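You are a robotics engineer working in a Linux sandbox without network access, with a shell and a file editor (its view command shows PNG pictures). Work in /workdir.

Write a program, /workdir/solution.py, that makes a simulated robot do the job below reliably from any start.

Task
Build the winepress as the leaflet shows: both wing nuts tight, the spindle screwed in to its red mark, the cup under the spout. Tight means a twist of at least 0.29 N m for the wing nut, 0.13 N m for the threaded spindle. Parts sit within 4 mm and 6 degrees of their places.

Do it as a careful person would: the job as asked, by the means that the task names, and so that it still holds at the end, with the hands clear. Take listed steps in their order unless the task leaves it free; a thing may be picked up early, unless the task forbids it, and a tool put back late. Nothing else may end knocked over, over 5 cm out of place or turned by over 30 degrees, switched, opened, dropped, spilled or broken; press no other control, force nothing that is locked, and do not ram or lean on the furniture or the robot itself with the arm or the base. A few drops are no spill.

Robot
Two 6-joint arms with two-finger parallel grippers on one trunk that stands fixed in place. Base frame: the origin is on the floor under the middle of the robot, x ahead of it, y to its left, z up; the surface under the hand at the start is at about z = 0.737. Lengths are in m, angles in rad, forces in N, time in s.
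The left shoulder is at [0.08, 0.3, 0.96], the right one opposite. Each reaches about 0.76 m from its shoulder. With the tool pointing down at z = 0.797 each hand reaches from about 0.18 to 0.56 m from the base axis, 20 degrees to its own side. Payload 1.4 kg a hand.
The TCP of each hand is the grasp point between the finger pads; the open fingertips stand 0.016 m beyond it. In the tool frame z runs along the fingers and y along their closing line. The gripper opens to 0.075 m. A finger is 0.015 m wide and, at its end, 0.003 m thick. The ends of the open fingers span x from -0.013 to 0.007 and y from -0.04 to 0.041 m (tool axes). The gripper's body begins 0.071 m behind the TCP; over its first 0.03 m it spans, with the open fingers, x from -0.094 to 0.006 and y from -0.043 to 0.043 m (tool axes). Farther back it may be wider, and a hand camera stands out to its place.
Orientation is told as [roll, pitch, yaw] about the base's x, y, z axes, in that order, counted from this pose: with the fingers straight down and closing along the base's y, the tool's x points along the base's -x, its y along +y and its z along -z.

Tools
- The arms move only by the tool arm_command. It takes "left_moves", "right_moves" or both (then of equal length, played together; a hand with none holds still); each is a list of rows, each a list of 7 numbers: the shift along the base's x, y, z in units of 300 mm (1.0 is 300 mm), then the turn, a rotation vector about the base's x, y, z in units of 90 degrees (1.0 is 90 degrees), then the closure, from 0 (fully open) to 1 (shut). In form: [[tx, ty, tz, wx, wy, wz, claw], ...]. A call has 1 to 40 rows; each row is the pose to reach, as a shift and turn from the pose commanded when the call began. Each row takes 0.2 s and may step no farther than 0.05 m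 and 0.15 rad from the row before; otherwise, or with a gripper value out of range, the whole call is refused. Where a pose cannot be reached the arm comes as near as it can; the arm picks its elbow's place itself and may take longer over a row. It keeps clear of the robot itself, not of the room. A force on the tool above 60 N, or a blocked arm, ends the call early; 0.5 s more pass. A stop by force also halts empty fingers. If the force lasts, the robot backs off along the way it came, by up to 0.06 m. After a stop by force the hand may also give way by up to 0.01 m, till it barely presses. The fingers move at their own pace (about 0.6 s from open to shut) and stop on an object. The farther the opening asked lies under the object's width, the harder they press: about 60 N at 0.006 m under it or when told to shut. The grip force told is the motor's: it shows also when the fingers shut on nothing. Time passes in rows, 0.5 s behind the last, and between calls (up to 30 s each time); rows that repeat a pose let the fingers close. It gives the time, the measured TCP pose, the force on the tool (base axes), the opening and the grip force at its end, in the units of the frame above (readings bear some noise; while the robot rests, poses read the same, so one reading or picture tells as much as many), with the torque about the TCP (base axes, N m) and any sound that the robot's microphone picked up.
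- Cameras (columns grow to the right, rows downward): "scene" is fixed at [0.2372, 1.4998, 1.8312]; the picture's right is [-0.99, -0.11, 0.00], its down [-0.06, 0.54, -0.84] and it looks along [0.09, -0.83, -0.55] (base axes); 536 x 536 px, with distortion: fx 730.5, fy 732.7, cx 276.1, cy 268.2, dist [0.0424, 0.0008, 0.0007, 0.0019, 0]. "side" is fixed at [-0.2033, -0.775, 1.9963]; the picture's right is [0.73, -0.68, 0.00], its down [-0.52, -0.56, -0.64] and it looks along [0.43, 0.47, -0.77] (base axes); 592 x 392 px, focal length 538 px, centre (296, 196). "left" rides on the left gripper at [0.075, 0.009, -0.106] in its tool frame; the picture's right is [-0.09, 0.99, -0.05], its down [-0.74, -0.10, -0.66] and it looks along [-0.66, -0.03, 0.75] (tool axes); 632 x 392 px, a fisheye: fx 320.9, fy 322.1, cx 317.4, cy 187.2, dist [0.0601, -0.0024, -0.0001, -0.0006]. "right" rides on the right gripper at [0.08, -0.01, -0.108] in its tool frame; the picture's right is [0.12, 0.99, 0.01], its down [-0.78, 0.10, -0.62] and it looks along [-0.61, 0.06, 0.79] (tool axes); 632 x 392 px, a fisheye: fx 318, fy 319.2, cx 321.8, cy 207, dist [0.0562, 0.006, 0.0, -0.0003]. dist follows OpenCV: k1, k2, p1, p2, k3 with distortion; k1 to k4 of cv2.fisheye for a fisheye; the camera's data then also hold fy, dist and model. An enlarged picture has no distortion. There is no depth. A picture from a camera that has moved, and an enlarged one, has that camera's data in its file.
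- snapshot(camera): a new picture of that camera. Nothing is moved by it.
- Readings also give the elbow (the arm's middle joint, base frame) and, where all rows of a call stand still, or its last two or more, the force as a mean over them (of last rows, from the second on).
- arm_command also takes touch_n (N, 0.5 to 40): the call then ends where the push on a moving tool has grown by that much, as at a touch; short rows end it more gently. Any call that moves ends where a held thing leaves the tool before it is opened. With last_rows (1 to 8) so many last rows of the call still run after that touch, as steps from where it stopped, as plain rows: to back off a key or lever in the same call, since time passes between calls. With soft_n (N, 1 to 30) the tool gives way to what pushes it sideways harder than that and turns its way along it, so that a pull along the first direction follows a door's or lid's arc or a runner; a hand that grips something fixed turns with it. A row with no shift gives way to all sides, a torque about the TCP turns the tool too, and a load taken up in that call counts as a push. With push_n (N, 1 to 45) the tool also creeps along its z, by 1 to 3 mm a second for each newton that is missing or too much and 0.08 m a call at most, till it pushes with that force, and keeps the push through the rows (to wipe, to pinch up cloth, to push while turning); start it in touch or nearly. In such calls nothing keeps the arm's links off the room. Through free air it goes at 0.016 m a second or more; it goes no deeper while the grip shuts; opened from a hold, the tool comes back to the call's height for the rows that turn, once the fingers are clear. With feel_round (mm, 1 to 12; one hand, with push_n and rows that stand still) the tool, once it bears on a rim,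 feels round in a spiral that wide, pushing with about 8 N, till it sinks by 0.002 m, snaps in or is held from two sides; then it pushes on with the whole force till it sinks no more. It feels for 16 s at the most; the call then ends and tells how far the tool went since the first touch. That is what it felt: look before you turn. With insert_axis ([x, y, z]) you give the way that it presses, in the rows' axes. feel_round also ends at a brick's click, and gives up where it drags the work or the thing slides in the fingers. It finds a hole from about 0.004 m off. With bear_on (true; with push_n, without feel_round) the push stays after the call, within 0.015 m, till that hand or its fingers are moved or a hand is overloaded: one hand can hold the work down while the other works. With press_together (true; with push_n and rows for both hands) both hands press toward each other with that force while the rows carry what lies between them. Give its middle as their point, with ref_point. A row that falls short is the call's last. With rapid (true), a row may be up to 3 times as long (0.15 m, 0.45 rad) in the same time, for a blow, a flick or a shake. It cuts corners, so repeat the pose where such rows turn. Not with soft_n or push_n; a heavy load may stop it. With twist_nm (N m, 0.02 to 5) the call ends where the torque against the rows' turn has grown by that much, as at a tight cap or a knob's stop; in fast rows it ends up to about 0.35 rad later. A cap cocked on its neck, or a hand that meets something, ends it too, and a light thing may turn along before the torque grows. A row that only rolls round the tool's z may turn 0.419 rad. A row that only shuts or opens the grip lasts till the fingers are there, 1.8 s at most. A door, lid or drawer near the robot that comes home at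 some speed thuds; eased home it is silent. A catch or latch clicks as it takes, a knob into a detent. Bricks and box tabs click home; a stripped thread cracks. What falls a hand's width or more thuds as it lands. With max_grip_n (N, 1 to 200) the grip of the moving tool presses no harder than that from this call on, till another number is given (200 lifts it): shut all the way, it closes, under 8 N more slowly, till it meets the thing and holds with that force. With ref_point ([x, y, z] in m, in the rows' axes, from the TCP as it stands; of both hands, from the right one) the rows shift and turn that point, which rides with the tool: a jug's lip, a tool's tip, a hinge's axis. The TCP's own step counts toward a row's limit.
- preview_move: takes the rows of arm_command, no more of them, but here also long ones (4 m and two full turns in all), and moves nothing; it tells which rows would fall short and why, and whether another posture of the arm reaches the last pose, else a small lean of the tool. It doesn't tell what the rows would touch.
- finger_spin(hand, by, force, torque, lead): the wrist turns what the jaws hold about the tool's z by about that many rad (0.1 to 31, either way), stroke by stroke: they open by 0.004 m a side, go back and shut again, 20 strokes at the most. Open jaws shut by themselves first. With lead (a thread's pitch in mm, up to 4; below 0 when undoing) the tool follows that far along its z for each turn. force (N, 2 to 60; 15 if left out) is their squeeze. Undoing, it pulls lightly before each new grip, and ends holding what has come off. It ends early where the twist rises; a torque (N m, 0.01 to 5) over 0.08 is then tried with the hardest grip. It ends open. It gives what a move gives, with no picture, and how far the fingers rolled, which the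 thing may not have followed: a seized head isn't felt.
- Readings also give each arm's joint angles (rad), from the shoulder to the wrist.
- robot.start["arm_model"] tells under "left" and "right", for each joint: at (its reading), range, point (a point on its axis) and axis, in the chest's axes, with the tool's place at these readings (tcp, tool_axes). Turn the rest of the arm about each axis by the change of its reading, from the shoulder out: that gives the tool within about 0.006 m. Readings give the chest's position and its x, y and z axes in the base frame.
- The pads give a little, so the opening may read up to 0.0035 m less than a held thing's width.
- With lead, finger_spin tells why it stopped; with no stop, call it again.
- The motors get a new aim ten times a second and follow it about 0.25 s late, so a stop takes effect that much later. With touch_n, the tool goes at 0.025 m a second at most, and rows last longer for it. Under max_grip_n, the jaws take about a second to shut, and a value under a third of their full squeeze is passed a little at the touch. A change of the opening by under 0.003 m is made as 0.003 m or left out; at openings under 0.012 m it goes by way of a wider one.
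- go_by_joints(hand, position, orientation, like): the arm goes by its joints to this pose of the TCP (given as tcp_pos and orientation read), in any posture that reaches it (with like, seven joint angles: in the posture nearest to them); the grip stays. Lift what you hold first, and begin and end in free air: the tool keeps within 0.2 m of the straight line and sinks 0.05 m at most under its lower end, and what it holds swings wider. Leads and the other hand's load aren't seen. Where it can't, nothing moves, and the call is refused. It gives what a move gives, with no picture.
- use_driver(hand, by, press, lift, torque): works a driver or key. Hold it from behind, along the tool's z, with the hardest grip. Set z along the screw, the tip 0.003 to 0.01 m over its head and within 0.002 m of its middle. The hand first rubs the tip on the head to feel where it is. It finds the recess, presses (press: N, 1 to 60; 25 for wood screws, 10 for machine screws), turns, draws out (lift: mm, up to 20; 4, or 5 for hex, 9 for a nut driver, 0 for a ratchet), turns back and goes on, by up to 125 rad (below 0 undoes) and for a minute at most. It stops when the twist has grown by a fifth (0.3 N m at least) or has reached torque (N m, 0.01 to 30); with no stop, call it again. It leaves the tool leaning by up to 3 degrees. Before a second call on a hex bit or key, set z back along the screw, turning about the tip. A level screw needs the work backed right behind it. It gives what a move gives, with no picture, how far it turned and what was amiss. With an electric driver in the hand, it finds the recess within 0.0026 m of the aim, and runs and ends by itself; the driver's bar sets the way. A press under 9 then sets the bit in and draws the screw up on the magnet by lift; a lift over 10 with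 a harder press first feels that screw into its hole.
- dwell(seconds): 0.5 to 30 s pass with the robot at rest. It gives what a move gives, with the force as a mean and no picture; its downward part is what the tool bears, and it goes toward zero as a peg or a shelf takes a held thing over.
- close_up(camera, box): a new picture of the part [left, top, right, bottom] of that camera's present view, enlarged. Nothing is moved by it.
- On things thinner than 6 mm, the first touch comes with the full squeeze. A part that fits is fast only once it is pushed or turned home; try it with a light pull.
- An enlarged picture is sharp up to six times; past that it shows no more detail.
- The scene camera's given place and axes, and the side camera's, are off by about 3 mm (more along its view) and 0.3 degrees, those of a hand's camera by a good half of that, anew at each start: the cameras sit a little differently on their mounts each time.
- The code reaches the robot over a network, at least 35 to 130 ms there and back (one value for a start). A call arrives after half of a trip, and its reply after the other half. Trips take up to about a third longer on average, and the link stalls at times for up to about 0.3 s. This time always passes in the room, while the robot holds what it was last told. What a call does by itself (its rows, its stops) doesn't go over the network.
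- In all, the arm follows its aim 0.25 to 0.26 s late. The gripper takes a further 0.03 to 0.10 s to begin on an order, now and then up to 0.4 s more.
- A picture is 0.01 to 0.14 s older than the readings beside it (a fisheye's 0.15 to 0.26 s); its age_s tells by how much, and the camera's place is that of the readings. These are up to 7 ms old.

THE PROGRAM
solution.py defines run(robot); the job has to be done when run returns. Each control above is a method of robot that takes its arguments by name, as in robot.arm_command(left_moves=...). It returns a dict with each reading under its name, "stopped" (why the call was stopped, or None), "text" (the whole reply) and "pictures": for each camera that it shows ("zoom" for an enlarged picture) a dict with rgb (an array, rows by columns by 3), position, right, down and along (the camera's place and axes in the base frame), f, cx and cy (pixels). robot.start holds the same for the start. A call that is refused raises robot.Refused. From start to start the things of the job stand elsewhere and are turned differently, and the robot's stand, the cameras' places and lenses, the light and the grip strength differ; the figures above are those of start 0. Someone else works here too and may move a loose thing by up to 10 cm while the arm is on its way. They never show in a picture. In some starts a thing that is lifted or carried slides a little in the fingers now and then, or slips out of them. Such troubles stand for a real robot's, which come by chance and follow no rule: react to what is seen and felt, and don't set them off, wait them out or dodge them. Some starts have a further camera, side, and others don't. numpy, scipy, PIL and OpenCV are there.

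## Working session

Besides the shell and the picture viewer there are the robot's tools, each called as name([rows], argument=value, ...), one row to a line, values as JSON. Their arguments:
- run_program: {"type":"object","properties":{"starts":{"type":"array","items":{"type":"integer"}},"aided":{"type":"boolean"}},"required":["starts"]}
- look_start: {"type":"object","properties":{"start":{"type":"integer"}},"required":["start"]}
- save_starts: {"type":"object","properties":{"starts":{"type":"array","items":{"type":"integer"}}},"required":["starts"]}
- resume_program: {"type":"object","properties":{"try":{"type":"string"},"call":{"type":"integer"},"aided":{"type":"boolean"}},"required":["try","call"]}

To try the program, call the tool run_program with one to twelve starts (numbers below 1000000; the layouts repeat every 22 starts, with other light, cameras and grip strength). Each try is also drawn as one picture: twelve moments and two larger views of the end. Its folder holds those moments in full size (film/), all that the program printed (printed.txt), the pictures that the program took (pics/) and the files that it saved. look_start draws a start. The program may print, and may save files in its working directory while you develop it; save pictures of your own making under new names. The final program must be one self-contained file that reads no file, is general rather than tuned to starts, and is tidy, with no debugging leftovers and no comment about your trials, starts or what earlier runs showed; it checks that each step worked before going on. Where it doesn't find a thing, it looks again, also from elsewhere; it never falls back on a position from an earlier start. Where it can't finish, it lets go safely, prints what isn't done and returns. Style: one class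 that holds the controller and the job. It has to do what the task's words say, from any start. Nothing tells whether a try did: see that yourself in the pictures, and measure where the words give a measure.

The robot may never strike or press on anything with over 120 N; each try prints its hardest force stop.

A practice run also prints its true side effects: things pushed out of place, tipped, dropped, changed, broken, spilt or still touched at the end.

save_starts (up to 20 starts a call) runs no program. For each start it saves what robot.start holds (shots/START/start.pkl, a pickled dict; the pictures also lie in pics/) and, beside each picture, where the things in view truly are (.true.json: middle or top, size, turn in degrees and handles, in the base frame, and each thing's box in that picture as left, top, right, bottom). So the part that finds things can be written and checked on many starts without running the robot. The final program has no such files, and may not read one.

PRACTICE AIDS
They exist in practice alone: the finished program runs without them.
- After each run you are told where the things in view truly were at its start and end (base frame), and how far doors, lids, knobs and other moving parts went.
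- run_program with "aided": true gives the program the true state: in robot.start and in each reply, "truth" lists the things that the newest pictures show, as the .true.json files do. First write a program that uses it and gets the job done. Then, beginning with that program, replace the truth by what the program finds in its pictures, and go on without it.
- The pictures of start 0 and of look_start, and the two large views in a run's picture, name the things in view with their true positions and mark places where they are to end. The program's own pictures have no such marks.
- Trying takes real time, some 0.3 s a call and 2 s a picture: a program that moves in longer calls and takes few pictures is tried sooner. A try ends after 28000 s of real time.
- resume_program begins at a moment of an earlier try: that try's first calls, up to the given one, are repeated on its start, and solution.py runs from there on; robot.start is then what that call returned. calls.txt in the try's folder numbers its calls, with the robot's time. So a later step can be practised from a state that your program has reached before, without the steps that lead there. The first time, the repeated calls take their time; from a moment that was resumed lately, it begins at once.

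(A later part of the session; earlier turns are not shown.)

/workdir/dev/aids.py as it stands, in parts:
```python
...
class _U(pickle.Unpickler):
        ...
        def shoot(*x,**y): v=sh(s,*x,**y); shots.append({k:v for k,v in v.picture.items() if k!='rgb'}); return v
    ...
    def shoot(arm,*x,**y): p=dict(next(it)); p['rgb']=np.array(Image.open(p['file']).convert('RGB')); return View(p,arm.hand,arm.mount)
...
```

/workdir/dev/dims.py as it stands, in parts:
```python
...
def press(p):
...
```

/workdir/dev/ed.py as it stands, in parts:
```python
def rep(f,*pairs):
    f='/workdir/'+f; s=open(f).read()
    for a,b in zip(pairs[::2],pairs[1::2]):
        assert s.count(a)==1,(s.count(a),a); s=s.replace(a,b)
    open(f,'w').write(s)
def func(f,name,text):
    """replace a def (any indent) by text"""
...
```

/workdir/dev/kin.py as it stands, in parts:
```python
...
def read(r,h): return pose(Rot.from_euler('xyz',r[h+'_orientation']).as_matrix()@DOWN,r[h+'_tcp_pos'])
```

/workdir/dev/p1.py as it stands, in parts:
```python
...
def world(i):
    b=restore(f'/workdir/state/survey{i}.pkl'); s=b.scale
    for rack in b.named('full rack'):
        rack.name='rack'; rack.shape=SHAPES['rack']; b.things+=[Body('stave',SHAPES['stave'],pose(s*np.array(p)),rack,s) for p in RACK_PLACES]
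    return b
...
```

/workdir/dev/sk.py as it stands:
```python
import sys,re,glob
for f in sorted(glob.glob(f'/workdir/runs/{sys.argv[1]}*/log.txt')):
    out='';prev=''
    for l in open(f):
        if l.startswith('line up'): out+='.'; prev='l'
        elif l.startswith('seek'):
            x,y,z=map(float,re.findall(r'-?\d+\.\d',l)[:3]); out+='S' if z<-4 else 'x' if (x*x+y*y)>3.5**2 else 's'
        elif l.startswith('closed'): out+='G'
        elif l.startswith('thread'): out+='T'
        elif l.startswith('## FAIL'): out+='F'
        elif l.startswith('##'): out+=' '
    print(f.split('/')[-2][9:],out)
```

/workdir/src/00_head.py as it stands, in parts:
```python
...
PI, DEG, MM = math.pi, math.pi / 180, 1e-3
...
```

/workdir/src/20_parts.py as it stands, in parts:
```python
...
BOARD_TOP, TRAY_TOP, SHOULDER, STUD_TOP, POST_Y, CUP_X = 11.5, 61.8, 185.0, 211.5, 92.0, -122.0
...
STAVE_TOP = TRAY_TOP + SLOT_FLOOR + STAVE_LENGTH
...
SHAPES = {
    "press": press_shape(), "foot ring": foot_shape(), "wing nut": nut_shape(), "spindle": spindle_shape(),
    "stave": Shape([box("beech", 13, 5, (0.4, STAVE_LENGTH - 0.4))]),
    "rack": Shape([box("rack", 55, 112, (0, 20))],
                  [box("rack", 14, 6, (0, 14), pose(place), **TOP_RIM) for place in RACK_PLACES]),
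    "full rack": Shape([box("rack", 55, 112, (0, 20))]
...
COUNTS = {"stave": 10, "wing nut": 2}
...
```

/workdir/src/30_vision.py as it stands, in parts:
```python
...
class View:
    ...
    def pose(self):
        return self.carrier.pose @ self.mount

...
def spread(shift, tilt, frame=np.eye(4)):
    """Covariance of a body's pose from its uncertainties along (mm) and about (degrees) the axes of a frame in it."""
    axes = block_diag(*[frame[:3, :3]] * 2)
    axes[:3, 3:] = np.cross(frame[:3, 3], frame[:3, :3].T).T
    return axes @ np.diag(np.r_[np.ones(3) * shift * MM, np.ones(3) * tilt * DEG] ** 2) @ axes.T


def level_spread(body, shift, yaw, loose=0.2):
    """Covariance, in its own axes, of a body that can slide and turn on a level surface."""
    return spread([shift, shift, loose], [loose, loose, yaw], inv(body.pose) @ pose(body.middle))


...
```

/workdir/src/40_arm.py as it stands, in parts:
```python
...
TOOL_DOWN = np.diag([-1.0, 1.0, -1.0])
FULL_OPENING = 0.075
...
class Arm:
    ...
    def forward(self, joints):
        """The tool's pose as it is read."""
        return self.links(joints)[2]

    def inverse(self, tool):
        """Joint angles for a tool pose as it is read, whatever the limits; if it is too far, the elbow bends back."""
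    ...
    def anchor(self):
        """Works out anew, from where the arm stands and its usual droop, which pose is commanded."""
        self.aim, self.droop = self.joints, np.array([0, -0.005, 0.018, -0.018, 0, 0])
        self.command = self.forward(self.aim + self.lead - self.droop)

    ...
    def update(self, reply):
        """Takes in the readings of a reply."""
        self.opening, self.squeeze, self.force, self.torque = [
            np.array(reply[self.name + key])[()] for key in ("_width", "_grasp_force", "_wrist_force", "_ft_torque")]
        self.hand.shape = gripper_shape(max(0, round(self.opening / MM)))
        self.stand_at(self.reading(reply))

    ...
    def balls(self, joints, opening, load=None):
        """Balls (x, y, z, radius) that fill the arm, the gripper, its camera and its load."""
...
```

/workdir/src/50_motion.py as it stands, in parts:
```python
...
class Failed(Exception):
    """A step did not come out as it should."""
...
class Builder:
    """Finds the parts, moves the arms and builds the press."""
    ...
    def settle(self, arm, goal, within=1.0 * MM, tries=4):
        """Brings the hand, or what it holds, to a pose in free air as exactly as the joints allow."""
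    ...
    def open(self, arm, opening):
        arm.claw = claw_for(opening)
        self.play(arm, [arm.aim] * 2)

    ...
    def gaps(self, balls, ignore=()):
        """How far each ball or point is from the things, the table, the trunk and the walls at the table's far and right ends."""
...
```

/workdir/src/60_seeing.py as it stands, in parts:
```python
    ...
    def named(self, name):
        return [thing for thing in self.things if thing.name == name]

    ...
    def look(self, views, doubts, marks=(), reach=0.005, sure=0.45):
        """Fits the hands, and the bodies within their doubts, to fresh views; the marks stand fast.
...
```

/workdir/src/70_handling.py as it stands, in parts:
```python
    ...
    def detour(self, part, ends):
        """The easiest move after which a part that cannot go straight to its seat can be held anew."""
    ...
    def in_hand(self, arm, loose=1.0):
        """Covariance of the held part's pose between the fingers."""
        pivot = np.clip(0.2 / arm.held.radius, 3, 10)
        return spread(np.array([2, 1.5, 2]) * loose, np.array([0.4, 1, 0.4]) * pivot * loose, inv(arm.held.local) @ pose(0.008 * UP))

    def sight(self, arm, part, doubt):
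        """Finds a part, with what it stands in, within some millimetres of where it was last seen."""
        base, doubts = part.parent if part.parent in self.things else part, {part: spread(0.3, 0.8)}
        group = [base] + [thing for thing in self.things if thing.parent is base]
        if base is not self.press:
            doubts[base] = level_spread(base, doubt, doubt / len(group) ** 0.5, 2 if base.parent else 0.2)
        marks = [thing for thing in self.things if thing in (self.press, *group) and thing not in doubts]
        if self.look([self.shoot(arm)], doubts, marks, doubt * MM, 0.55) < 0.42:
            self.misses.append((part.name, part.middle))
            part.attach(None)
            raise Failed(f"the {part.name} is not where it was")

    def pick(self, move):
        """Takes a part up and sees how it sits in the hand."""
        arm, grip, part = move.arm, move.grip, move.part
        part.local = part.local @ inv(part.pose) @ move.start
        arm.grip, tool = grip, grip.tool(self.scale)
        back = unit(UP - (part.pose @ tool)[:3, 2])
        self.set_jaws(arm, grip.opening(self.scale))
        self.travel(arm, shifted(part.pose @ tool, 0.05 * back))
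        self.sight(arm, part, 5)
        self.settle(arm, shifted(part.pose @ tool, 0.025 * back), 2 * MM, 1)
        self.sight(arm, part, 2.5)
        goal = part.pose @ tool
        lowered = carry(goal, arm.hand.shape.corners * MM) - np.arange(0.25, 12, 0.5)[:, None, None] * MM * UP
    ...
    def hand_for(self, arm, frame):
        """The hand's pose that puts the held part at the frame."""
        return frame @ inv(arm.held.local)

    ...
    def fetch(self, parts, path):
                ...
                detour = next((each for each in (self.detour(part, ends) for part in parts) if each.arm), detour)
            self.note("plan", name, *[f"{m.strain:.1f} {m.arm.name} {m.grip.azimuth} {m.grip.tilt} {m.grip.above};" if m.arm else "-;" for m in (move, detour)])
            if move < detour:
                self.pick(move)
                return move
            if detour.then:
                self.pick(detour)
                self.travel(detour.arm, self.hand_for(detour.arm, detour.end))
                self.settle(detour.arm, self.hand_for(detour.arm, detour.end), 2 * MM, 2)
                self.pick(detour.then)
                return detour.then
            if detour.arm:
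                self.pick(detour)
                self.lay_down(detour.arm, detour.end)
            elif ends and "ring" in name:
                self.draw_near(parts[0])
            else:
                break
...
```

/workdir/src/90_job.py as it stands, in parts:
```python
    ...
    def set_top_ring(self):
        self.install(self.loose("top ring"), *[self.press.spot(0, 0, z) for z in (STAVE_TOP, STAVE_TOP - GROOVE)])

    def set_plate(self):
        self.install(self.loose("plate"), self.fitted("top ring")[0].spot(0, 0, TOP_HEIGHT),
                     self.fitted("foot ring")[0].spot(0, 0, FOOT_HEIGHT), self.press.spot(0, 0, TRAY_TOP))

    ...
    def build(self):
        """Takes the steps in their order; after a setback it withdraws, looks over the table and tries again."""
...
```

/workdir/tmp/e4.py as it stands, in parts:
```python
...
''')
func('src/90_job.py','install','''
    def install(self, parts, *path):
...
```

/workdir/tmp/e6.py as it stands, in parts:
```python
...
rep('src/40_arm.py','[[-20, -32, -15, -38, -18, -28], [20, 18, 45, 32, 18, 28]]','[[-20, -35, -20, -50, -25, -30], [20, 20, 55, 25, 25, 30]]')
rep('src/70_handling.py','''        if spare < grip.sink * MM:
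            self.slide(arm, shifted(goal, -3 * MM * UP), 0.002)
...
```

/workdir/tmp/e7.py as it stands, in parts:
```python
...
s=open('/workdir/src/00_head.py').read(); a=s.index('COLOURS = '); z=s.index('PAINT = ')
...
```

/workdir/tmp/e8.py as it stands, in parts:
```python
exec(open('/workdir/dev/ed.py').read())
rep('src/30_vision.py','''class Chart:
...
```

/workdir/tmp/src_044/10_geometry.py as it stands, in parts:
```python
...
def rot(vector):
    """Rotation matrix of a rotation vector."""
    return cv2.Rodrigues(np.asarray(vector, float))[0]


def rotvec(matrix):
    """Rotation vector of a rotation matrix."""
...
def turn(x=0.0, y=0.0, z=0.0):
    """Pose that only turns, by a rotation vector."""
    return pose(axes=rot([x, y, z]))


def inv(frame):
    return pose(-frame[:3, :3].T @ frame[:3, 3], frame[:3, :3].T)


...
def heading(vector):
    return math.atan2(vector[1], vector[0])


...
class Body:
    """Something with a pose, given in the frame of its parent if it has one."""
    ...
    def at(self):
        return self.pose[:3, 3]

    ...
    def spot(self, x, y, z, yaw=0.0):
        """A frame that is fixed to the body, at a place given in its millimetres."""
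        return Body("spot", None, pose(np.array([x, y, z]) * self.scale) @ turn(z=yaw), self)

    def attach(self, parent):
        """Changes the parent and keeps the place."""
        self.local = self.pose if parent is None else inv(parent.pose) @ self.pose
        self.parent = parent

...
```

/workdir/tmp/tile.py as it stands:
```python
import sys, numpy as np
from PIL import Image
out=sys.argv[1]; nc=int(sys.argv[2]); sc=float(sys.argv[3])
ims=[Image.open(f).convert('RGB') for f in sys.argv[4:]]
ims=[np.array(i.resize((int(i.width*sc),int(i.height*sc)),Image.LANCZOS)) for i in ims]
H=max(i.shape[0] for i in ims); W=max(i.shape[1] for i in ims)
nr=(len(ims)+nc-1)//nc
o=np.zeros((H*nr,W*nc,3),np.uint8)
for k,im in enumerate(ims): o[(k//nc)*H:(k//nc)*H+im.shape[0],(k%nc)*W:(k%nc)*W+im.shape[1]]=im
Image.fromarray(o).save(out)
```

run_program(starts=[45,30])

```text
start 45: the program ran to its end; ended at 98 s after 42 calls; force stops 0; side effects: winepress foot is still touched; picture: runs/047_start45/film.png
truly, at the start (base frame, m): slotted foot ring middle [0.761, -0.247, 0.752], turned -5.0 degrees; beech stave middle [0.448, 0.393, 0.788], turned 172.0 degrees; beech stave middle [0.441, 0.346, 0.788], turned 172.0 degrees; beech stave middle [0.435, 0.299, 0.788], turned 172.0 degrees; beech stave middle [0.429, 0.253, 0.788], turned 172.0 degrees; beech stave middle [0.422, 0.206, 0.788], turned 172.0 degrees; beech stave middle [0.51, 0.384, 0.788], turned 172.0 degrees; beech stave middle [0.504, 0.338, 0.788], turned -5.0 degrees; beech stave middle [0.497, 0.291, 0.788], turned 172.0 degrees; beech stave middle [0.491, 0.244, 0.788], turned 172.0 degrees; beech stave middle [0.484, 0.197, 0.788], turned -8.0 degrees; grooved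 top ring middle [0.688, 0.224, 0.751], turned 63.0 degrees; pressing plate middle [0.71, 0.402, 0.774], turned -60.0 degrees; cross beam middle [0.448, -0.161, 0.755], turned 165.0 degrees; juice cup middle [0.381, -0.076, 0.765], turned -20.0 degrees; wing nut middle [0.401, 0.048, 0.75], turned 28.0 degrees
truly, at the end (base frame, m): slotted foot ring middle [0.49, -0.019, 1.037], turned 38.0 degrees; beech stave middle [0.448, 0.393, 0.788], turned 172.0 degrees; beech stave middle [0.441, 0.346, 0.788], turned 172.0 degrees; beech stave middle [0.435, 0.299, 0.788], turned 172.0 degrees; beech stave middle [0.429, 0.253, 0.788], turned 172.0 degrees; beech stave middle [0.422, 0.206, 0.788], turned 172.0 degrees; beech stave middle [0.51, 0.384, 0.788], turned 172.0 degrees; beech stave middle [0.504, 0.338, 0.788], turned -5.0 degrees; beech stave middle [0.497, 0.291, 0.788], turned 172.0 degrees; beech stave middle [0.491, 0.244, 0.788], turned 172.0 degrees; beech stave middle [0.484, 0.197, 0.788], turned -8.0 degrees; grooved top ring middle [0.688, 0.224, 0.751], turned 63.0 degrees; pressing plate middle [0.71, 0.402, 0.774], turned -60.0 degrees; cross beam middle [0.448, -0.161, 0.755], turned 165.0 degrees; juice cup middle [0.381, -0.076, 0.765], turned -20.0 degrees; wing nut middle [0.401, 0.048, 0.75], turned 28.0 degrees
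last: find the parts @41 foot ring is not where it was. @42 a pose is out of right arm's reac @42 a pose is out of right arm's reac @42 a pose is out of right arm's reac @42 a pose is out of right arm's reac @42 a pose is out of right arm's reac real 160

start 30: the program ran to its end; ended at 1011 s after 713 calls; force stops 1, the hardest at 71 N; side effects: winepress plate is still touched; winepress top is still touched; picture: runs/047_start30/film.png
truly, at the start (base frame, m): slotted foot ring middle [0.75, -0.341, 0.743], turned 86.0 degrees; beech stave middle [0.405, 0.436, 0.78], turned 177.0 degrees; beech stave middle [0.403, 0.388, 0.78], turned 177.0 degrees; beech stave middle [0.401, 0.34, 0.78], turned 177.0 degrees; beech stave middle [0.399, 0.292, 0.78], turned 177.0 degrees; beech stave middle [0.396, 0.244, 0.78], turned 178.0 degrees; beech stave middle [0.469, 0.433, 0.78], turned 177.0 degrees; beech stave middle [0.467, 0.385, 0.78], turned 177.0 degrees; beech stave middle [0.465, 0.337, 0.78], turned 177.0 degrees; beech stave middle [0.463, 0.289, 0.78], turned 177.0 degrees; beech stave middle [0.46, 0.241, 0.78], turned 177.0 degrees; grooved top ring middle [0.719, 0.282, 0.742], turned -173.0 degrees; pressing plate middle [0.598, 0.447, 0.765], turned 42.0 degrees; cross beam middle [0.528, -0.212, 0.746], turned -176.0 degrees; juice cup middle [0.387, 0.021, 0.756], turned 98.0 degrees; wing nut middle [0.466, -0.47, 0.74], turned -131.0 degrees
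truly, at the end (base frame, m): slotted foot ring middle [0.601, 0.027, 0.809], turned 93.0 degrees; beech stave middle [0.551, 0.06, 0.844], turned 57.0 degrees; beech stave middle [0.651, -0.005, 0.844], turned 57.0 degrees; beech stave middle [0.541, 0.024, 0.844], turned 93.0 degrees; beech stave middle [0.648, 0.065, 0.844], turned 129.0 degrees; beech stave middle [0.661, 0.03, 0.844], turned 93.0 degrees; beech stave middle [0.554, -0.01, 0.844], turned 129.0 degrees; beech stave middle [0.58, 0.084, 0.844], turned -159.0 degrees; beech stave middle [0.617, 0.085, 0.844], turned 164.0 degrees; beech stave middle [0.622, -0.028, 0.844], turned -159.0 degrees; beech stave middle [0.585, -0.03, 0.844], turned 165.0 degrees; grooved top ring middle [0.6, 0.028, 0.882], turned 171.0 degrees; pressing plate middle [0.606, 0.031, 0.841], turned 45.0 degrees; cross beam middle [0.528, -0.212, 0.746], turned -176.0 degrees; juice cup middle [0.387, 0.021, 0.756], turned 98.0 degrees; wing nut middle [0.466, -0.47, 0.74], turned -131.0 degrees
last: set the top ring @35 foot ring sits askew in fingers. @705 left arm was stopped on its way. @707 no free way for left arm. @709 no free way for left arm. @711 no free way for left arm. @713 no free way for left arm. real 1899
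```

```bash
cd /workdir && sed -n '/find the parts/,/FAIL: call 42/p' runs/047_start45/log.txt | cut -c1-170; echo; sed -n '/set the top ring real/,/FAIL: call 707/p' runs/047_start30/log.txt | cut -c1-170; python3 dev/sk.py 047; grep -B1 "look over" runs/047_start30/log.txt | cut -c1-300; cd runs/047_start30; python3 /workdir/tmp/tile.py /workdir/tmp/m1.png 1 0.8 ../047_start45/look41.jpg $(ls look70*.jpg | tail -1)
```

```text
full rack 1.48 0 [0.465, 0.294, 0.783]; leaflet 1.3 0 [0.952, 0.207, 0.882]; foot ring 1.37 0.91 [0.757, -0.248, 0.75]; top ring 1.56 0 [0.685, 0.223, 0.749]; beam 1.42 0
plan foot ring -; 7.3 right 162 53 1.5;
   leg [-3.89  0.98  2.7 ]
  look29 r[-1.0 0.9 -1.0|-0.3 -0.4 0.4] foot[-2.1 1.0 0.0|0.0 -0.1 -0.3] 60/60
  look31 r[-0.6 0.3 -0.3|-0.0 -0.0 -0.0] foot[-0.0 0.3 -0.0|-0.0 0.0 -0.0] 59/59
closed 25.1 23.3 [-0.7 0.5 0.5|0.0 0.1 0.2]
  look35 r[0.0 0.0 0.0|0.0 0.0 0.0] foot[4.3 0.2 1.0|-0.6 0.1 2.8] 67/67
in hand [-0.3 -1.3 -0.5|-2.6 0.1 -1.2]
   leg [8.46 4.11 6.99]
   leg [1.42 0.92 0.2 ]
   leg [-0.8   1.24  0.22]
  look41 l[-0.5 -0.3 0.0|0.0 -0.1 -0.1] foot[-0.6 -0.7 -0.7|-2.4 -1.1 0.3] 37/39 33/36 33/35
Trying to set the foot ring: the foot ring is not where it was.
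## FAIL: call 41 t=93.0
   leg [-1.97  0.33 -2.41]
Trying to set the foot ring: a pose is out of the right arm's reach.
## FAIL: call 42 t=97.6

## set the top ring real 1499: call 683 t=909.5
plan plate 2.1 left 0 43 6; -;
   leg [-6.08 -3.15 -7.36]
  look686 l[-2.4 -1.0 -0.4|0.2 -0.4 -0.3] plat[-1.2 0.5 -0.1|0.1 -0.1 -1.3] 69/69
  look688 l[-0.4 -0.2 -0.4|0.1 -0.0 -0.1] plat[1.1 -0.4 -0.1|0.1 -0.1 0.0] 65/65
closed 26.6 27.5 [-0.7 0.5 -0.1|-0.2 -0.3 -0.1]
  look692 l[0.0 0.0 0.0|0.0 0.0 0.0] plat[-0.9 -0.1 0.5|0.1 1.8 -0.0] 63/63
in hand [-2.1 -0.0 0.3|-0.2 1.4 -0.0]
   leg [ 6.39 -2.21  4.23]
   leg [ 2.39 -2.01  2.63]
   leg [-0.64 -0.99  0.38]
  look698 l[1.5 -2.0 -0.2|-0.2 0.4 0.3] plat[-0.1 0.1 -0.4|-0.4 -1.6 0.0] top [-0.5 -0.7 -0.1|0.0 -0.0 -0.0] 56/58
line up [6.4 -0.4 -6.5|-0.0 0.1 -0.0]
  look702 l[-1.3 0.1 -1.1|-0.2 -0.2 0.0] plat[0.0 -0.0 -0.0|-0.0 -0.1 -0.0] top [0.0 0.0 -0.1|0.0 -0.0 -0.0] 54/57
line up [-0.4 -0.5 -1.6|-0.1 0.3 -0.1]
seek [0.4 0.5 -7.6|0.0 0.2 0.1] [ 0.7 -0.6 -1. ]
  [704 stopped in row 28 (left hand): the force on the tool passed its limit at 71 N (the readings are from after the stop); =m]
  [705 left hand out of reach, approached as far as the arm can: row 2 (row 2: joint 3 at its end (1 is at the shoulder); short by 0.005 m and 0.052 rad)]
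Trying to set the plate: the left arm was stopped on its way.
## FAIL: call 705 t=947.0
   leg [ 2.23 -0.53 -5.71]
travel: no free way for the left arm
   leg [-1.04  1.19  1.39]
travel: no free way for the left arm
travel: no free way for the left arm
Trying to set the plate: no free way for the left arm.
## FAIL: call 707 t=958.7
30 GFG......S...sS.. G....S G...S G..sx..sssS G....SG..S G..SG...S G...S G...S G..S G...S G......S G....sS... G..SFFFFF
45 GFFFFFF
   leg [-0.44  0.32 -2.21]
61 60 63 65 54 59 61 62 51 53 62 top ring 1.61 0 [0.715, 0.281, 0.739]; beam 1.49 0 [0.526, -0.213, 0.744]; plate 1.48 0 [0.597, 0.447, 0.762]; block 1.37 0 [0.435, -0.394, 0.75]; wing nut 1.45 0 [0.449, -0.167, 0.738]; wing nut 1.52 0.75 [0.464, -0.47, 0.738]; spindle 1.24 0.0 [0.478, -0.322, 0.74]
```

View /workdir/tmp/m1.png

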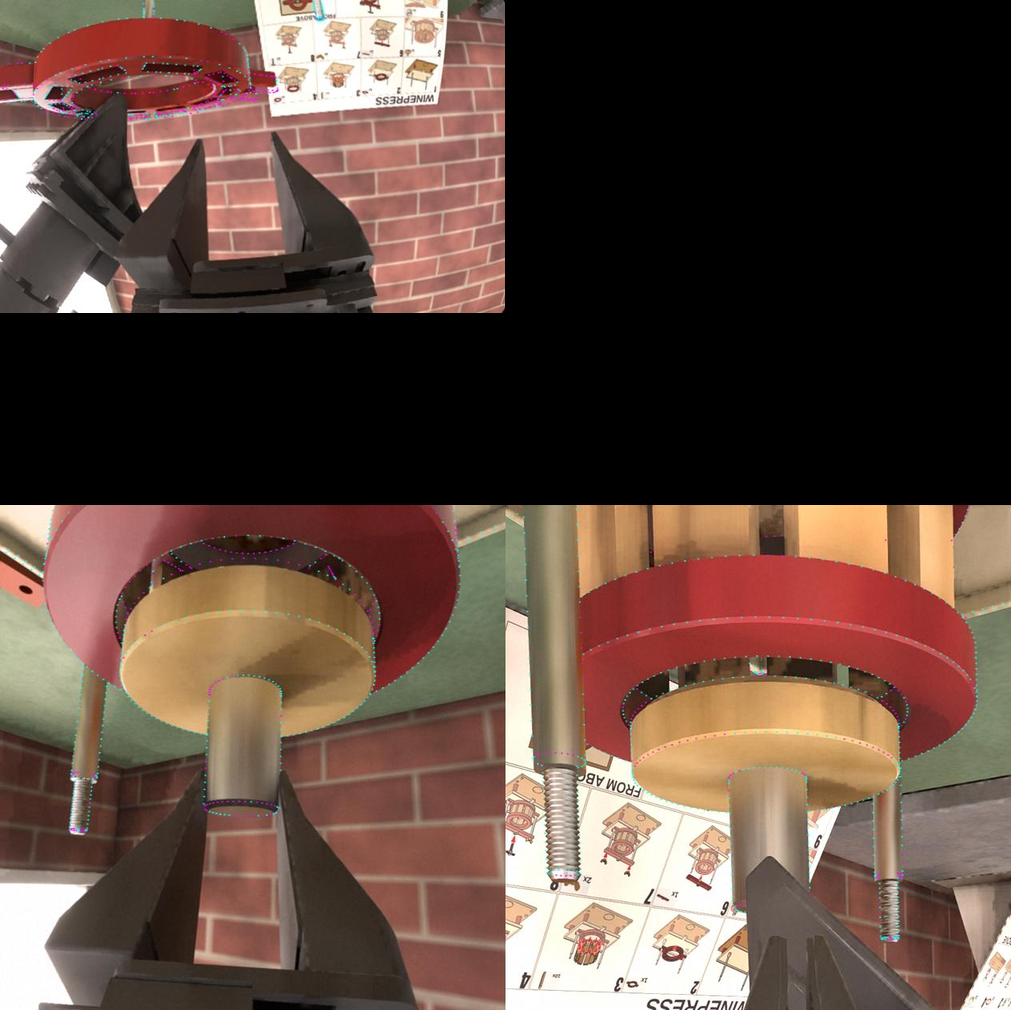

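```bash
cd /workdir && cat > tmp/e.py <<'E'
exec(open('/workdir/dev/ed.py').read())
rep('src/90_job.py','[self.press.spot(0, 0, z) for z in (STAVE_TOP,','[self.press.spot(0, 0, z, PI / 2) for z in (STAVE_TOP,','self.press.spot(0, 0, TRAY_TOP))','self.press.spot(0, 0, TRAY_TOP, PI / 2))')
func('src/70_handling.py','sight','''
    def sight(self, arm, part, doubt):
        """Finds a part, with what it stands in, within some millimetres of where it was last seen."""
        base, doubts = part.parent if part.parent in self.things else part, {part: spread(0.3, 0.8)}
        group, views, other = [base] + [thing for thing in self.things if thing.parent is base], [self.shoot(arm)], self.other(arm)
        if other.held:
            doubts[part] = self.in_hand(other, doubt / 5)
            views.append(self.shoot(other))
        elif base is not self.press:
            doubts[base] = level_spread(base, doubt, doubt / len(group) ** 0.5)
        marks = [thing for thing in self.things if thing in (self.press, *group) and thing not in doubts]
        if self.look(views, doubts, marks, doubt * MM, 0.55) < 0.42:
            self.misses.append((part.name, part.middle))
            part.attach(other.hand if other.held else None)
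            raise Failed(f"the {part.name} is not where it was")
''')
rep('src/70_handling.py','''                self.settle(detour.arm, self.hand_for(detour.arm, detour.end), 2 * MM, 2)
''','''                self.look([self.shoot(detour.arm)], {detour.part: self.in_hand(detour.arm)}, [self.press])
                self.settle(detour.arm, self.hand_for(detour.arm, detour.end), 2 * MM, 2)
''',
'''        part.local = part.local @ inv(part.pose) @ move.start
''','''        part.local = part.local @ turn(z=heading((inv(part.pose) @ move.start)[:3, 0]))
''')
E
python3 tmp/e.py
cat > dev/sim.py <<'E'
"""offline smoke test: ideal robot, no vision. usage: sim.py [p=0.02] layouts..."""
import sys; A=sys.argv[1:]; sys.argv=['x']
exec(open('/workdir/dev/p1.py').read())
P=[float(a[2:]) for a in A if a.startswith('p=')]; P=P[0] if P else 0; A=[int(a) for a in A if a.isdigit()]
class Sim:
    class Refused(Exception): pass
    def __init__(s,b): s.b=b; s.cmd={a.name:a.command.copy() for a in b.arms}; s.w={a.name:0.004 for a in b.arms}; s.n=0; s.worst=(1,'')
    def arm_command(s,**k):
        (key,rows),=k.items(); n=key[:-6]; a=[a for a in s.b.arms if a.name==n][0]; c0=s.cmd[n]; s.n+=1; last=np.zeros(7)
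        assert 0<len(rows)<=40
        for r in np.array(rows):
            if norm(r[:3]-last[:3])*.3>.05 or norm(rotvec(pose((0,0,0),rot(r[3:6]*PI/2)@rot(last[3:6]*PI/2).T)))>.15: raise s.Refused('step')
            last=r; c=pose(c0[:3,3]+r[:3]*.3,rot(r[3:6]*PI/2)@c0[:3,:3]); q=a.inverse(c)+a.droop
            g=s.b.gaps(a.balls(q,s.w[n]),[a.held]).min()
            if g<s.worst[0]: s.worst=(g,s.b.what+' '+sys._getframe(3).f_code.co_name)
        s.cmd[n]=c; w=(1-r[6])*FULL_OPENING; f=sys._getframe(3).f_code.co_name; L=sys._getframe(3).f_locals
        if f=='pick' and 'exact' in L: s.stop=n,L['grip'].width*s.b.scale
        if f=='regrip' and 'width' in L and sys._getframe(2).f_code.co_name=='open': s.stop=n,L['width']*s.b.scale
        if getattr(s,'stop',[0])[0]==n: s.__dict__.setdefault('blk',{})[n]=s.stop[1]; s.stop=[0]
        blk=s.__dict__.setdefault('blk',{})
        if n in blk and w>blk[n]: del blk[n]
        s.w[n]=blk.get(n,w); out={'text':'','stopped':None}
        for e in s.b.arms:
            T=e.forward(e.inverse(s.cmd[e.name])+e.droop-e.lead); m=e.name
            out.update({m+'_tcp_pos':T[:3,3],m+'_orientation':Rotation.from_matrix(T[:3,:3]@TOOL_DOWN.T).as_euler('xyz'),m+'_width':s.w[m],m+'_grasp_force':0,m+'_wrist_force':[0,0,0],m+'_ft_torque':[0,0,0.6*(f=='stroke' and sys._getframe(4).f_locals['part'].at[2]<L['seat'].at[2])]})
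        return out
for i in A:
    b=world(i); t=time.time(); rng=np.random.default_rng(i); b.what=''
    for a in b.arms: a.anchor()
    b.robot=Sim(b)
    def note(s,*a,**k):
        if a[0]=='DONE': s.what='after '+a[1]
    Builder.note=note
    b.shoot=lambda arm,*a: arm.camera; b.get_bearings=lambda arm: arm.camera; b.look=lambda *a,**k: 0.0 if rng.random()<P else 0.7
    b.still_there=lambda *a: True
    def stock(v):
        for n in SHAPES: b.things=[x for x in b.things if x not in [y for y in b.named(n) if True][COUNTS.get(n,1):]]
    b.take_stock=stock
    class C: range=np.ones(1,bool); places=np.zeros((1,3))
    b.chart=lambda v:C()
    def find(name,views,chart,known,best): b.things.append(Body(name,SHAPES[name],known[0],scale=b.scale)); return b.things[-1]
    b.find=find; b.build()
    print(i,b.robot.n,'calls; worst gap %.1f %s'%(b.robot.worst[0]*1e3,b.robot.worst[1]),f'{time.time()-t:.0f}s',flush=True)
E
timeout 560 bash tmp/both.sh dev/sim.py "1 8" "7 15" 2>&1 | cut -c1-200 | tail -30
```

```text
Trying to tighten the left wing nut: the wing nut's thread does not take.
Trying to tighten the left wing nut: the wing nut's thread does not take.
Trying to tighten the left wing nut: the wing nut's thread does not take.
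Trying to tighten the left wing nut: the wing nut's thread does not take.
Trying to tighten the left wing nut: the wing nut's thread does not take.
Trying to tighten the left wing nut: the wing nut's thread does not take.
Trying to tighten the left wing nut: the wing nut's thread does not take.
Trying to tighten the left wing nut: the wing nut's thread does not take.
Not done: tighten the left wing nut, tighten the right wing nut, screw in the spindle, set the cup, look over the finished press.
8 753 calls; worst gap -8.6 after set the beam lay_down 56s
Trying to tighten the left wing nut: the wing nut's thread does not take.
Trying to tighten the left wing nut: the wing nut's thread does not take.
Trying to tighten the left wing nut: the wing nut's thread does not take.
Trying to tighten the left wing nut: the wing nut's thread does not take.
Trying to tighten the left wing nut: the wing nut's thread does not take.
Trying to tighten the left wing nut: the wing nut's thread does not take.
Trying to tighten the left wing nut: the wing nut's thread does not take.
Trying to tighten the left wing nut: the wing nut's thread does not take.
Not done: tighten the left wing nut, tighten the right wing nut, screw in the spindle, set the cup, look over the finished press.
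7 713 calls; worst gap -7.6 after set the beam lay_down 49s
Trying to tighten the left wing nut: the wing nut's thread does not take.
Trying to tighten the left wing nut: the wing nut's thread does not take.
Trying to tighten the left wing nut: the wing nut's thread does not take.
Trying to tighten the left wing nut: the wing nut's thread does not take.
Trying to tighten the left wing nut: the wing nut's thread does not take.
Trying to tighten the left wing nut: the wing nut's thread does not take.
Trying to tighten the left wing nut: the wing nut's thread does not take.
Trying to tighten the left wing nut: the wing nut's thread does not take.
Not done: tighten the left wing nut, tighten the right wing nut, screw in the spindle, set the cup, look over the finished press.
15 762 calls; worst gap -8.6 after set the beam lay_down 56s
```

```bash
cd /workdir && wc -l src/*.py && cat dev/sim.py
```

```text
    23 src/00_head.py
   259 src/10_geometry.py
   131 src/20_parts.py
   373 src/30_vision.py
    85 src/35_search.py
   224 src/40_arm.py
    85 src/45_grips.py
   194 src/50_motion.py
   293 src/60_seeing.py
   252 src/70_handling.py
   129 src/75_placing.py
   115 src/80_screwing.py
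   124 src/90_job.py
  2287 total
"""offline smoke test: ideal robot, no vision. usage: sim.py [p=0.02] layouts..."""
import sys; A=sys.argv[1:]; sys.argv=['x']
exec(open('/workdir/dev/p1.py').read())
P=[float(a[2:]) for a in A if a.startswith('p=')]; P=P[0] if P else 0; A=[int(a) for a in A if a.isdigit()]
class Sim:
    class Refused(Exception): pass
    def __init__(s,b): s.b=b; s.cmd={a.name:a.command.copy() for a in b.arms}; s.w={a.name:0.004 for a in b.arms}; s.n=0; s.worst=(1,'')
    def arm_command(s,**k):
        (key,rows),=k.items(); n=key[:-6]; a=[a for a in s.b.arms if a.name==n][0]; c0=s.cmd[n]; s.n+=1; last=np.zeros(7)
        assert 0<len(rows)<=40
        for r in np.array(rows):
            if norm(r[:3]-last[:3])*.3>.05 or norm(rotvec(pose((0,0,0),rot(r[3:6]*PI/2)@rot(last[3:6]*PI/2).T)))>.15: raise s.Refused('step')
            last=r; c=pose(c0[:3,3]+r[:3]*.3,rot(r[3:6]*PI/2)@c0[:3,:3]); q=a.inverse(c)+a.droop
            g=s.b.gaps(a.balls(q,s.w[n]),[a.held]).min()
            if g<s.worst[0]: s.worst=(g,s.b.what+' '+sys._getframe(3).f_code.co_name)
        s.cmd[n]=c; w=(1-r[6])*FULL_OPENING; f=sys._getframe(3).f_code.co_name; L=sys._getframe(3).f_locals
        if f=='pick' and 'exact' in L: s.stop=n,L['grip'].width*s.b.scale
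        if f=='regrip' and 'width' in L and sys._getframe(2).f_code.co_name=='open': s.stop=n,L['width']*s.b.scale
        if getattr(s,'stop',[0])[0]==n: s.__dict__.setdefault('blk',{})[n]=s.stop[1]; s.stop=[0]
        blk=s.__dict__.setdefault('blk',{})
        if n in blk and w>blk[n]: del blk[n]
        s.w[n]=blk.get(n,w); out={'text':'','stopped':None}
        for e in s.b.arms:
            T=e.forward(e.inverse(s.cmd[e.name])+e.droop-e.lead); m=e.name
            out.update({m+'_tcp_pos':T[:3,3],m+'_orientation':Rotation.from_matrix(T[:3,:3]@TOOL_DOWN.T).as_euler('xyz'),m+'_width':s.w[m],m+'_grasp_force':0,m+'_wrist_force':[0,0,0],m+'_ft_torque':[0,0,0.6*(f=='stroke' and sys._getframe(4).f_locals['part'].at[2]<L['seat'].at[2])]})
        return out
for i in A:
    b=world(i); t=time.time(); rng=np.random.default_rng(i); b.what=''
    for a in b.arms: a.anchor()
    b.robot=Sim(b)
    def note(s,*a,**k):
        if a[0]=='DONE': s.what='after '+a[1]
    Builder.note=note
    b.shoot=lambda arm,*a: arm.camera; b.get_bearings=lambda arm: arm.camera; b.look=lambda *a,**k: 0.0 if rng.random()<P else 0.7
    b.still_there=lambda *a: True
    def stock(v):
        for n in SHAPES: b.things=[x for x in b.things if x not in [y for y in b.named(n) if True][COUNTS.get(n,1):]]
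    b.take_stock=stock
    class C: range=np.ones(1,bool); places=np.zeros((1,3))
    b.chart=lambda v:C()
    def find(name,views,chart,known,best): b.things.append(Body(name,SHAPES[name],known[0],scale=b.scale)); return b.things[-1]
    b.find=find; b.build()
    print(i,b.robot.n,'calls; worst gap %.1f %s'%(b.robot.worst[0]*1e3,b.robot.worst[1]),f'{time.time()-t:.0f}s',flush=True)
```

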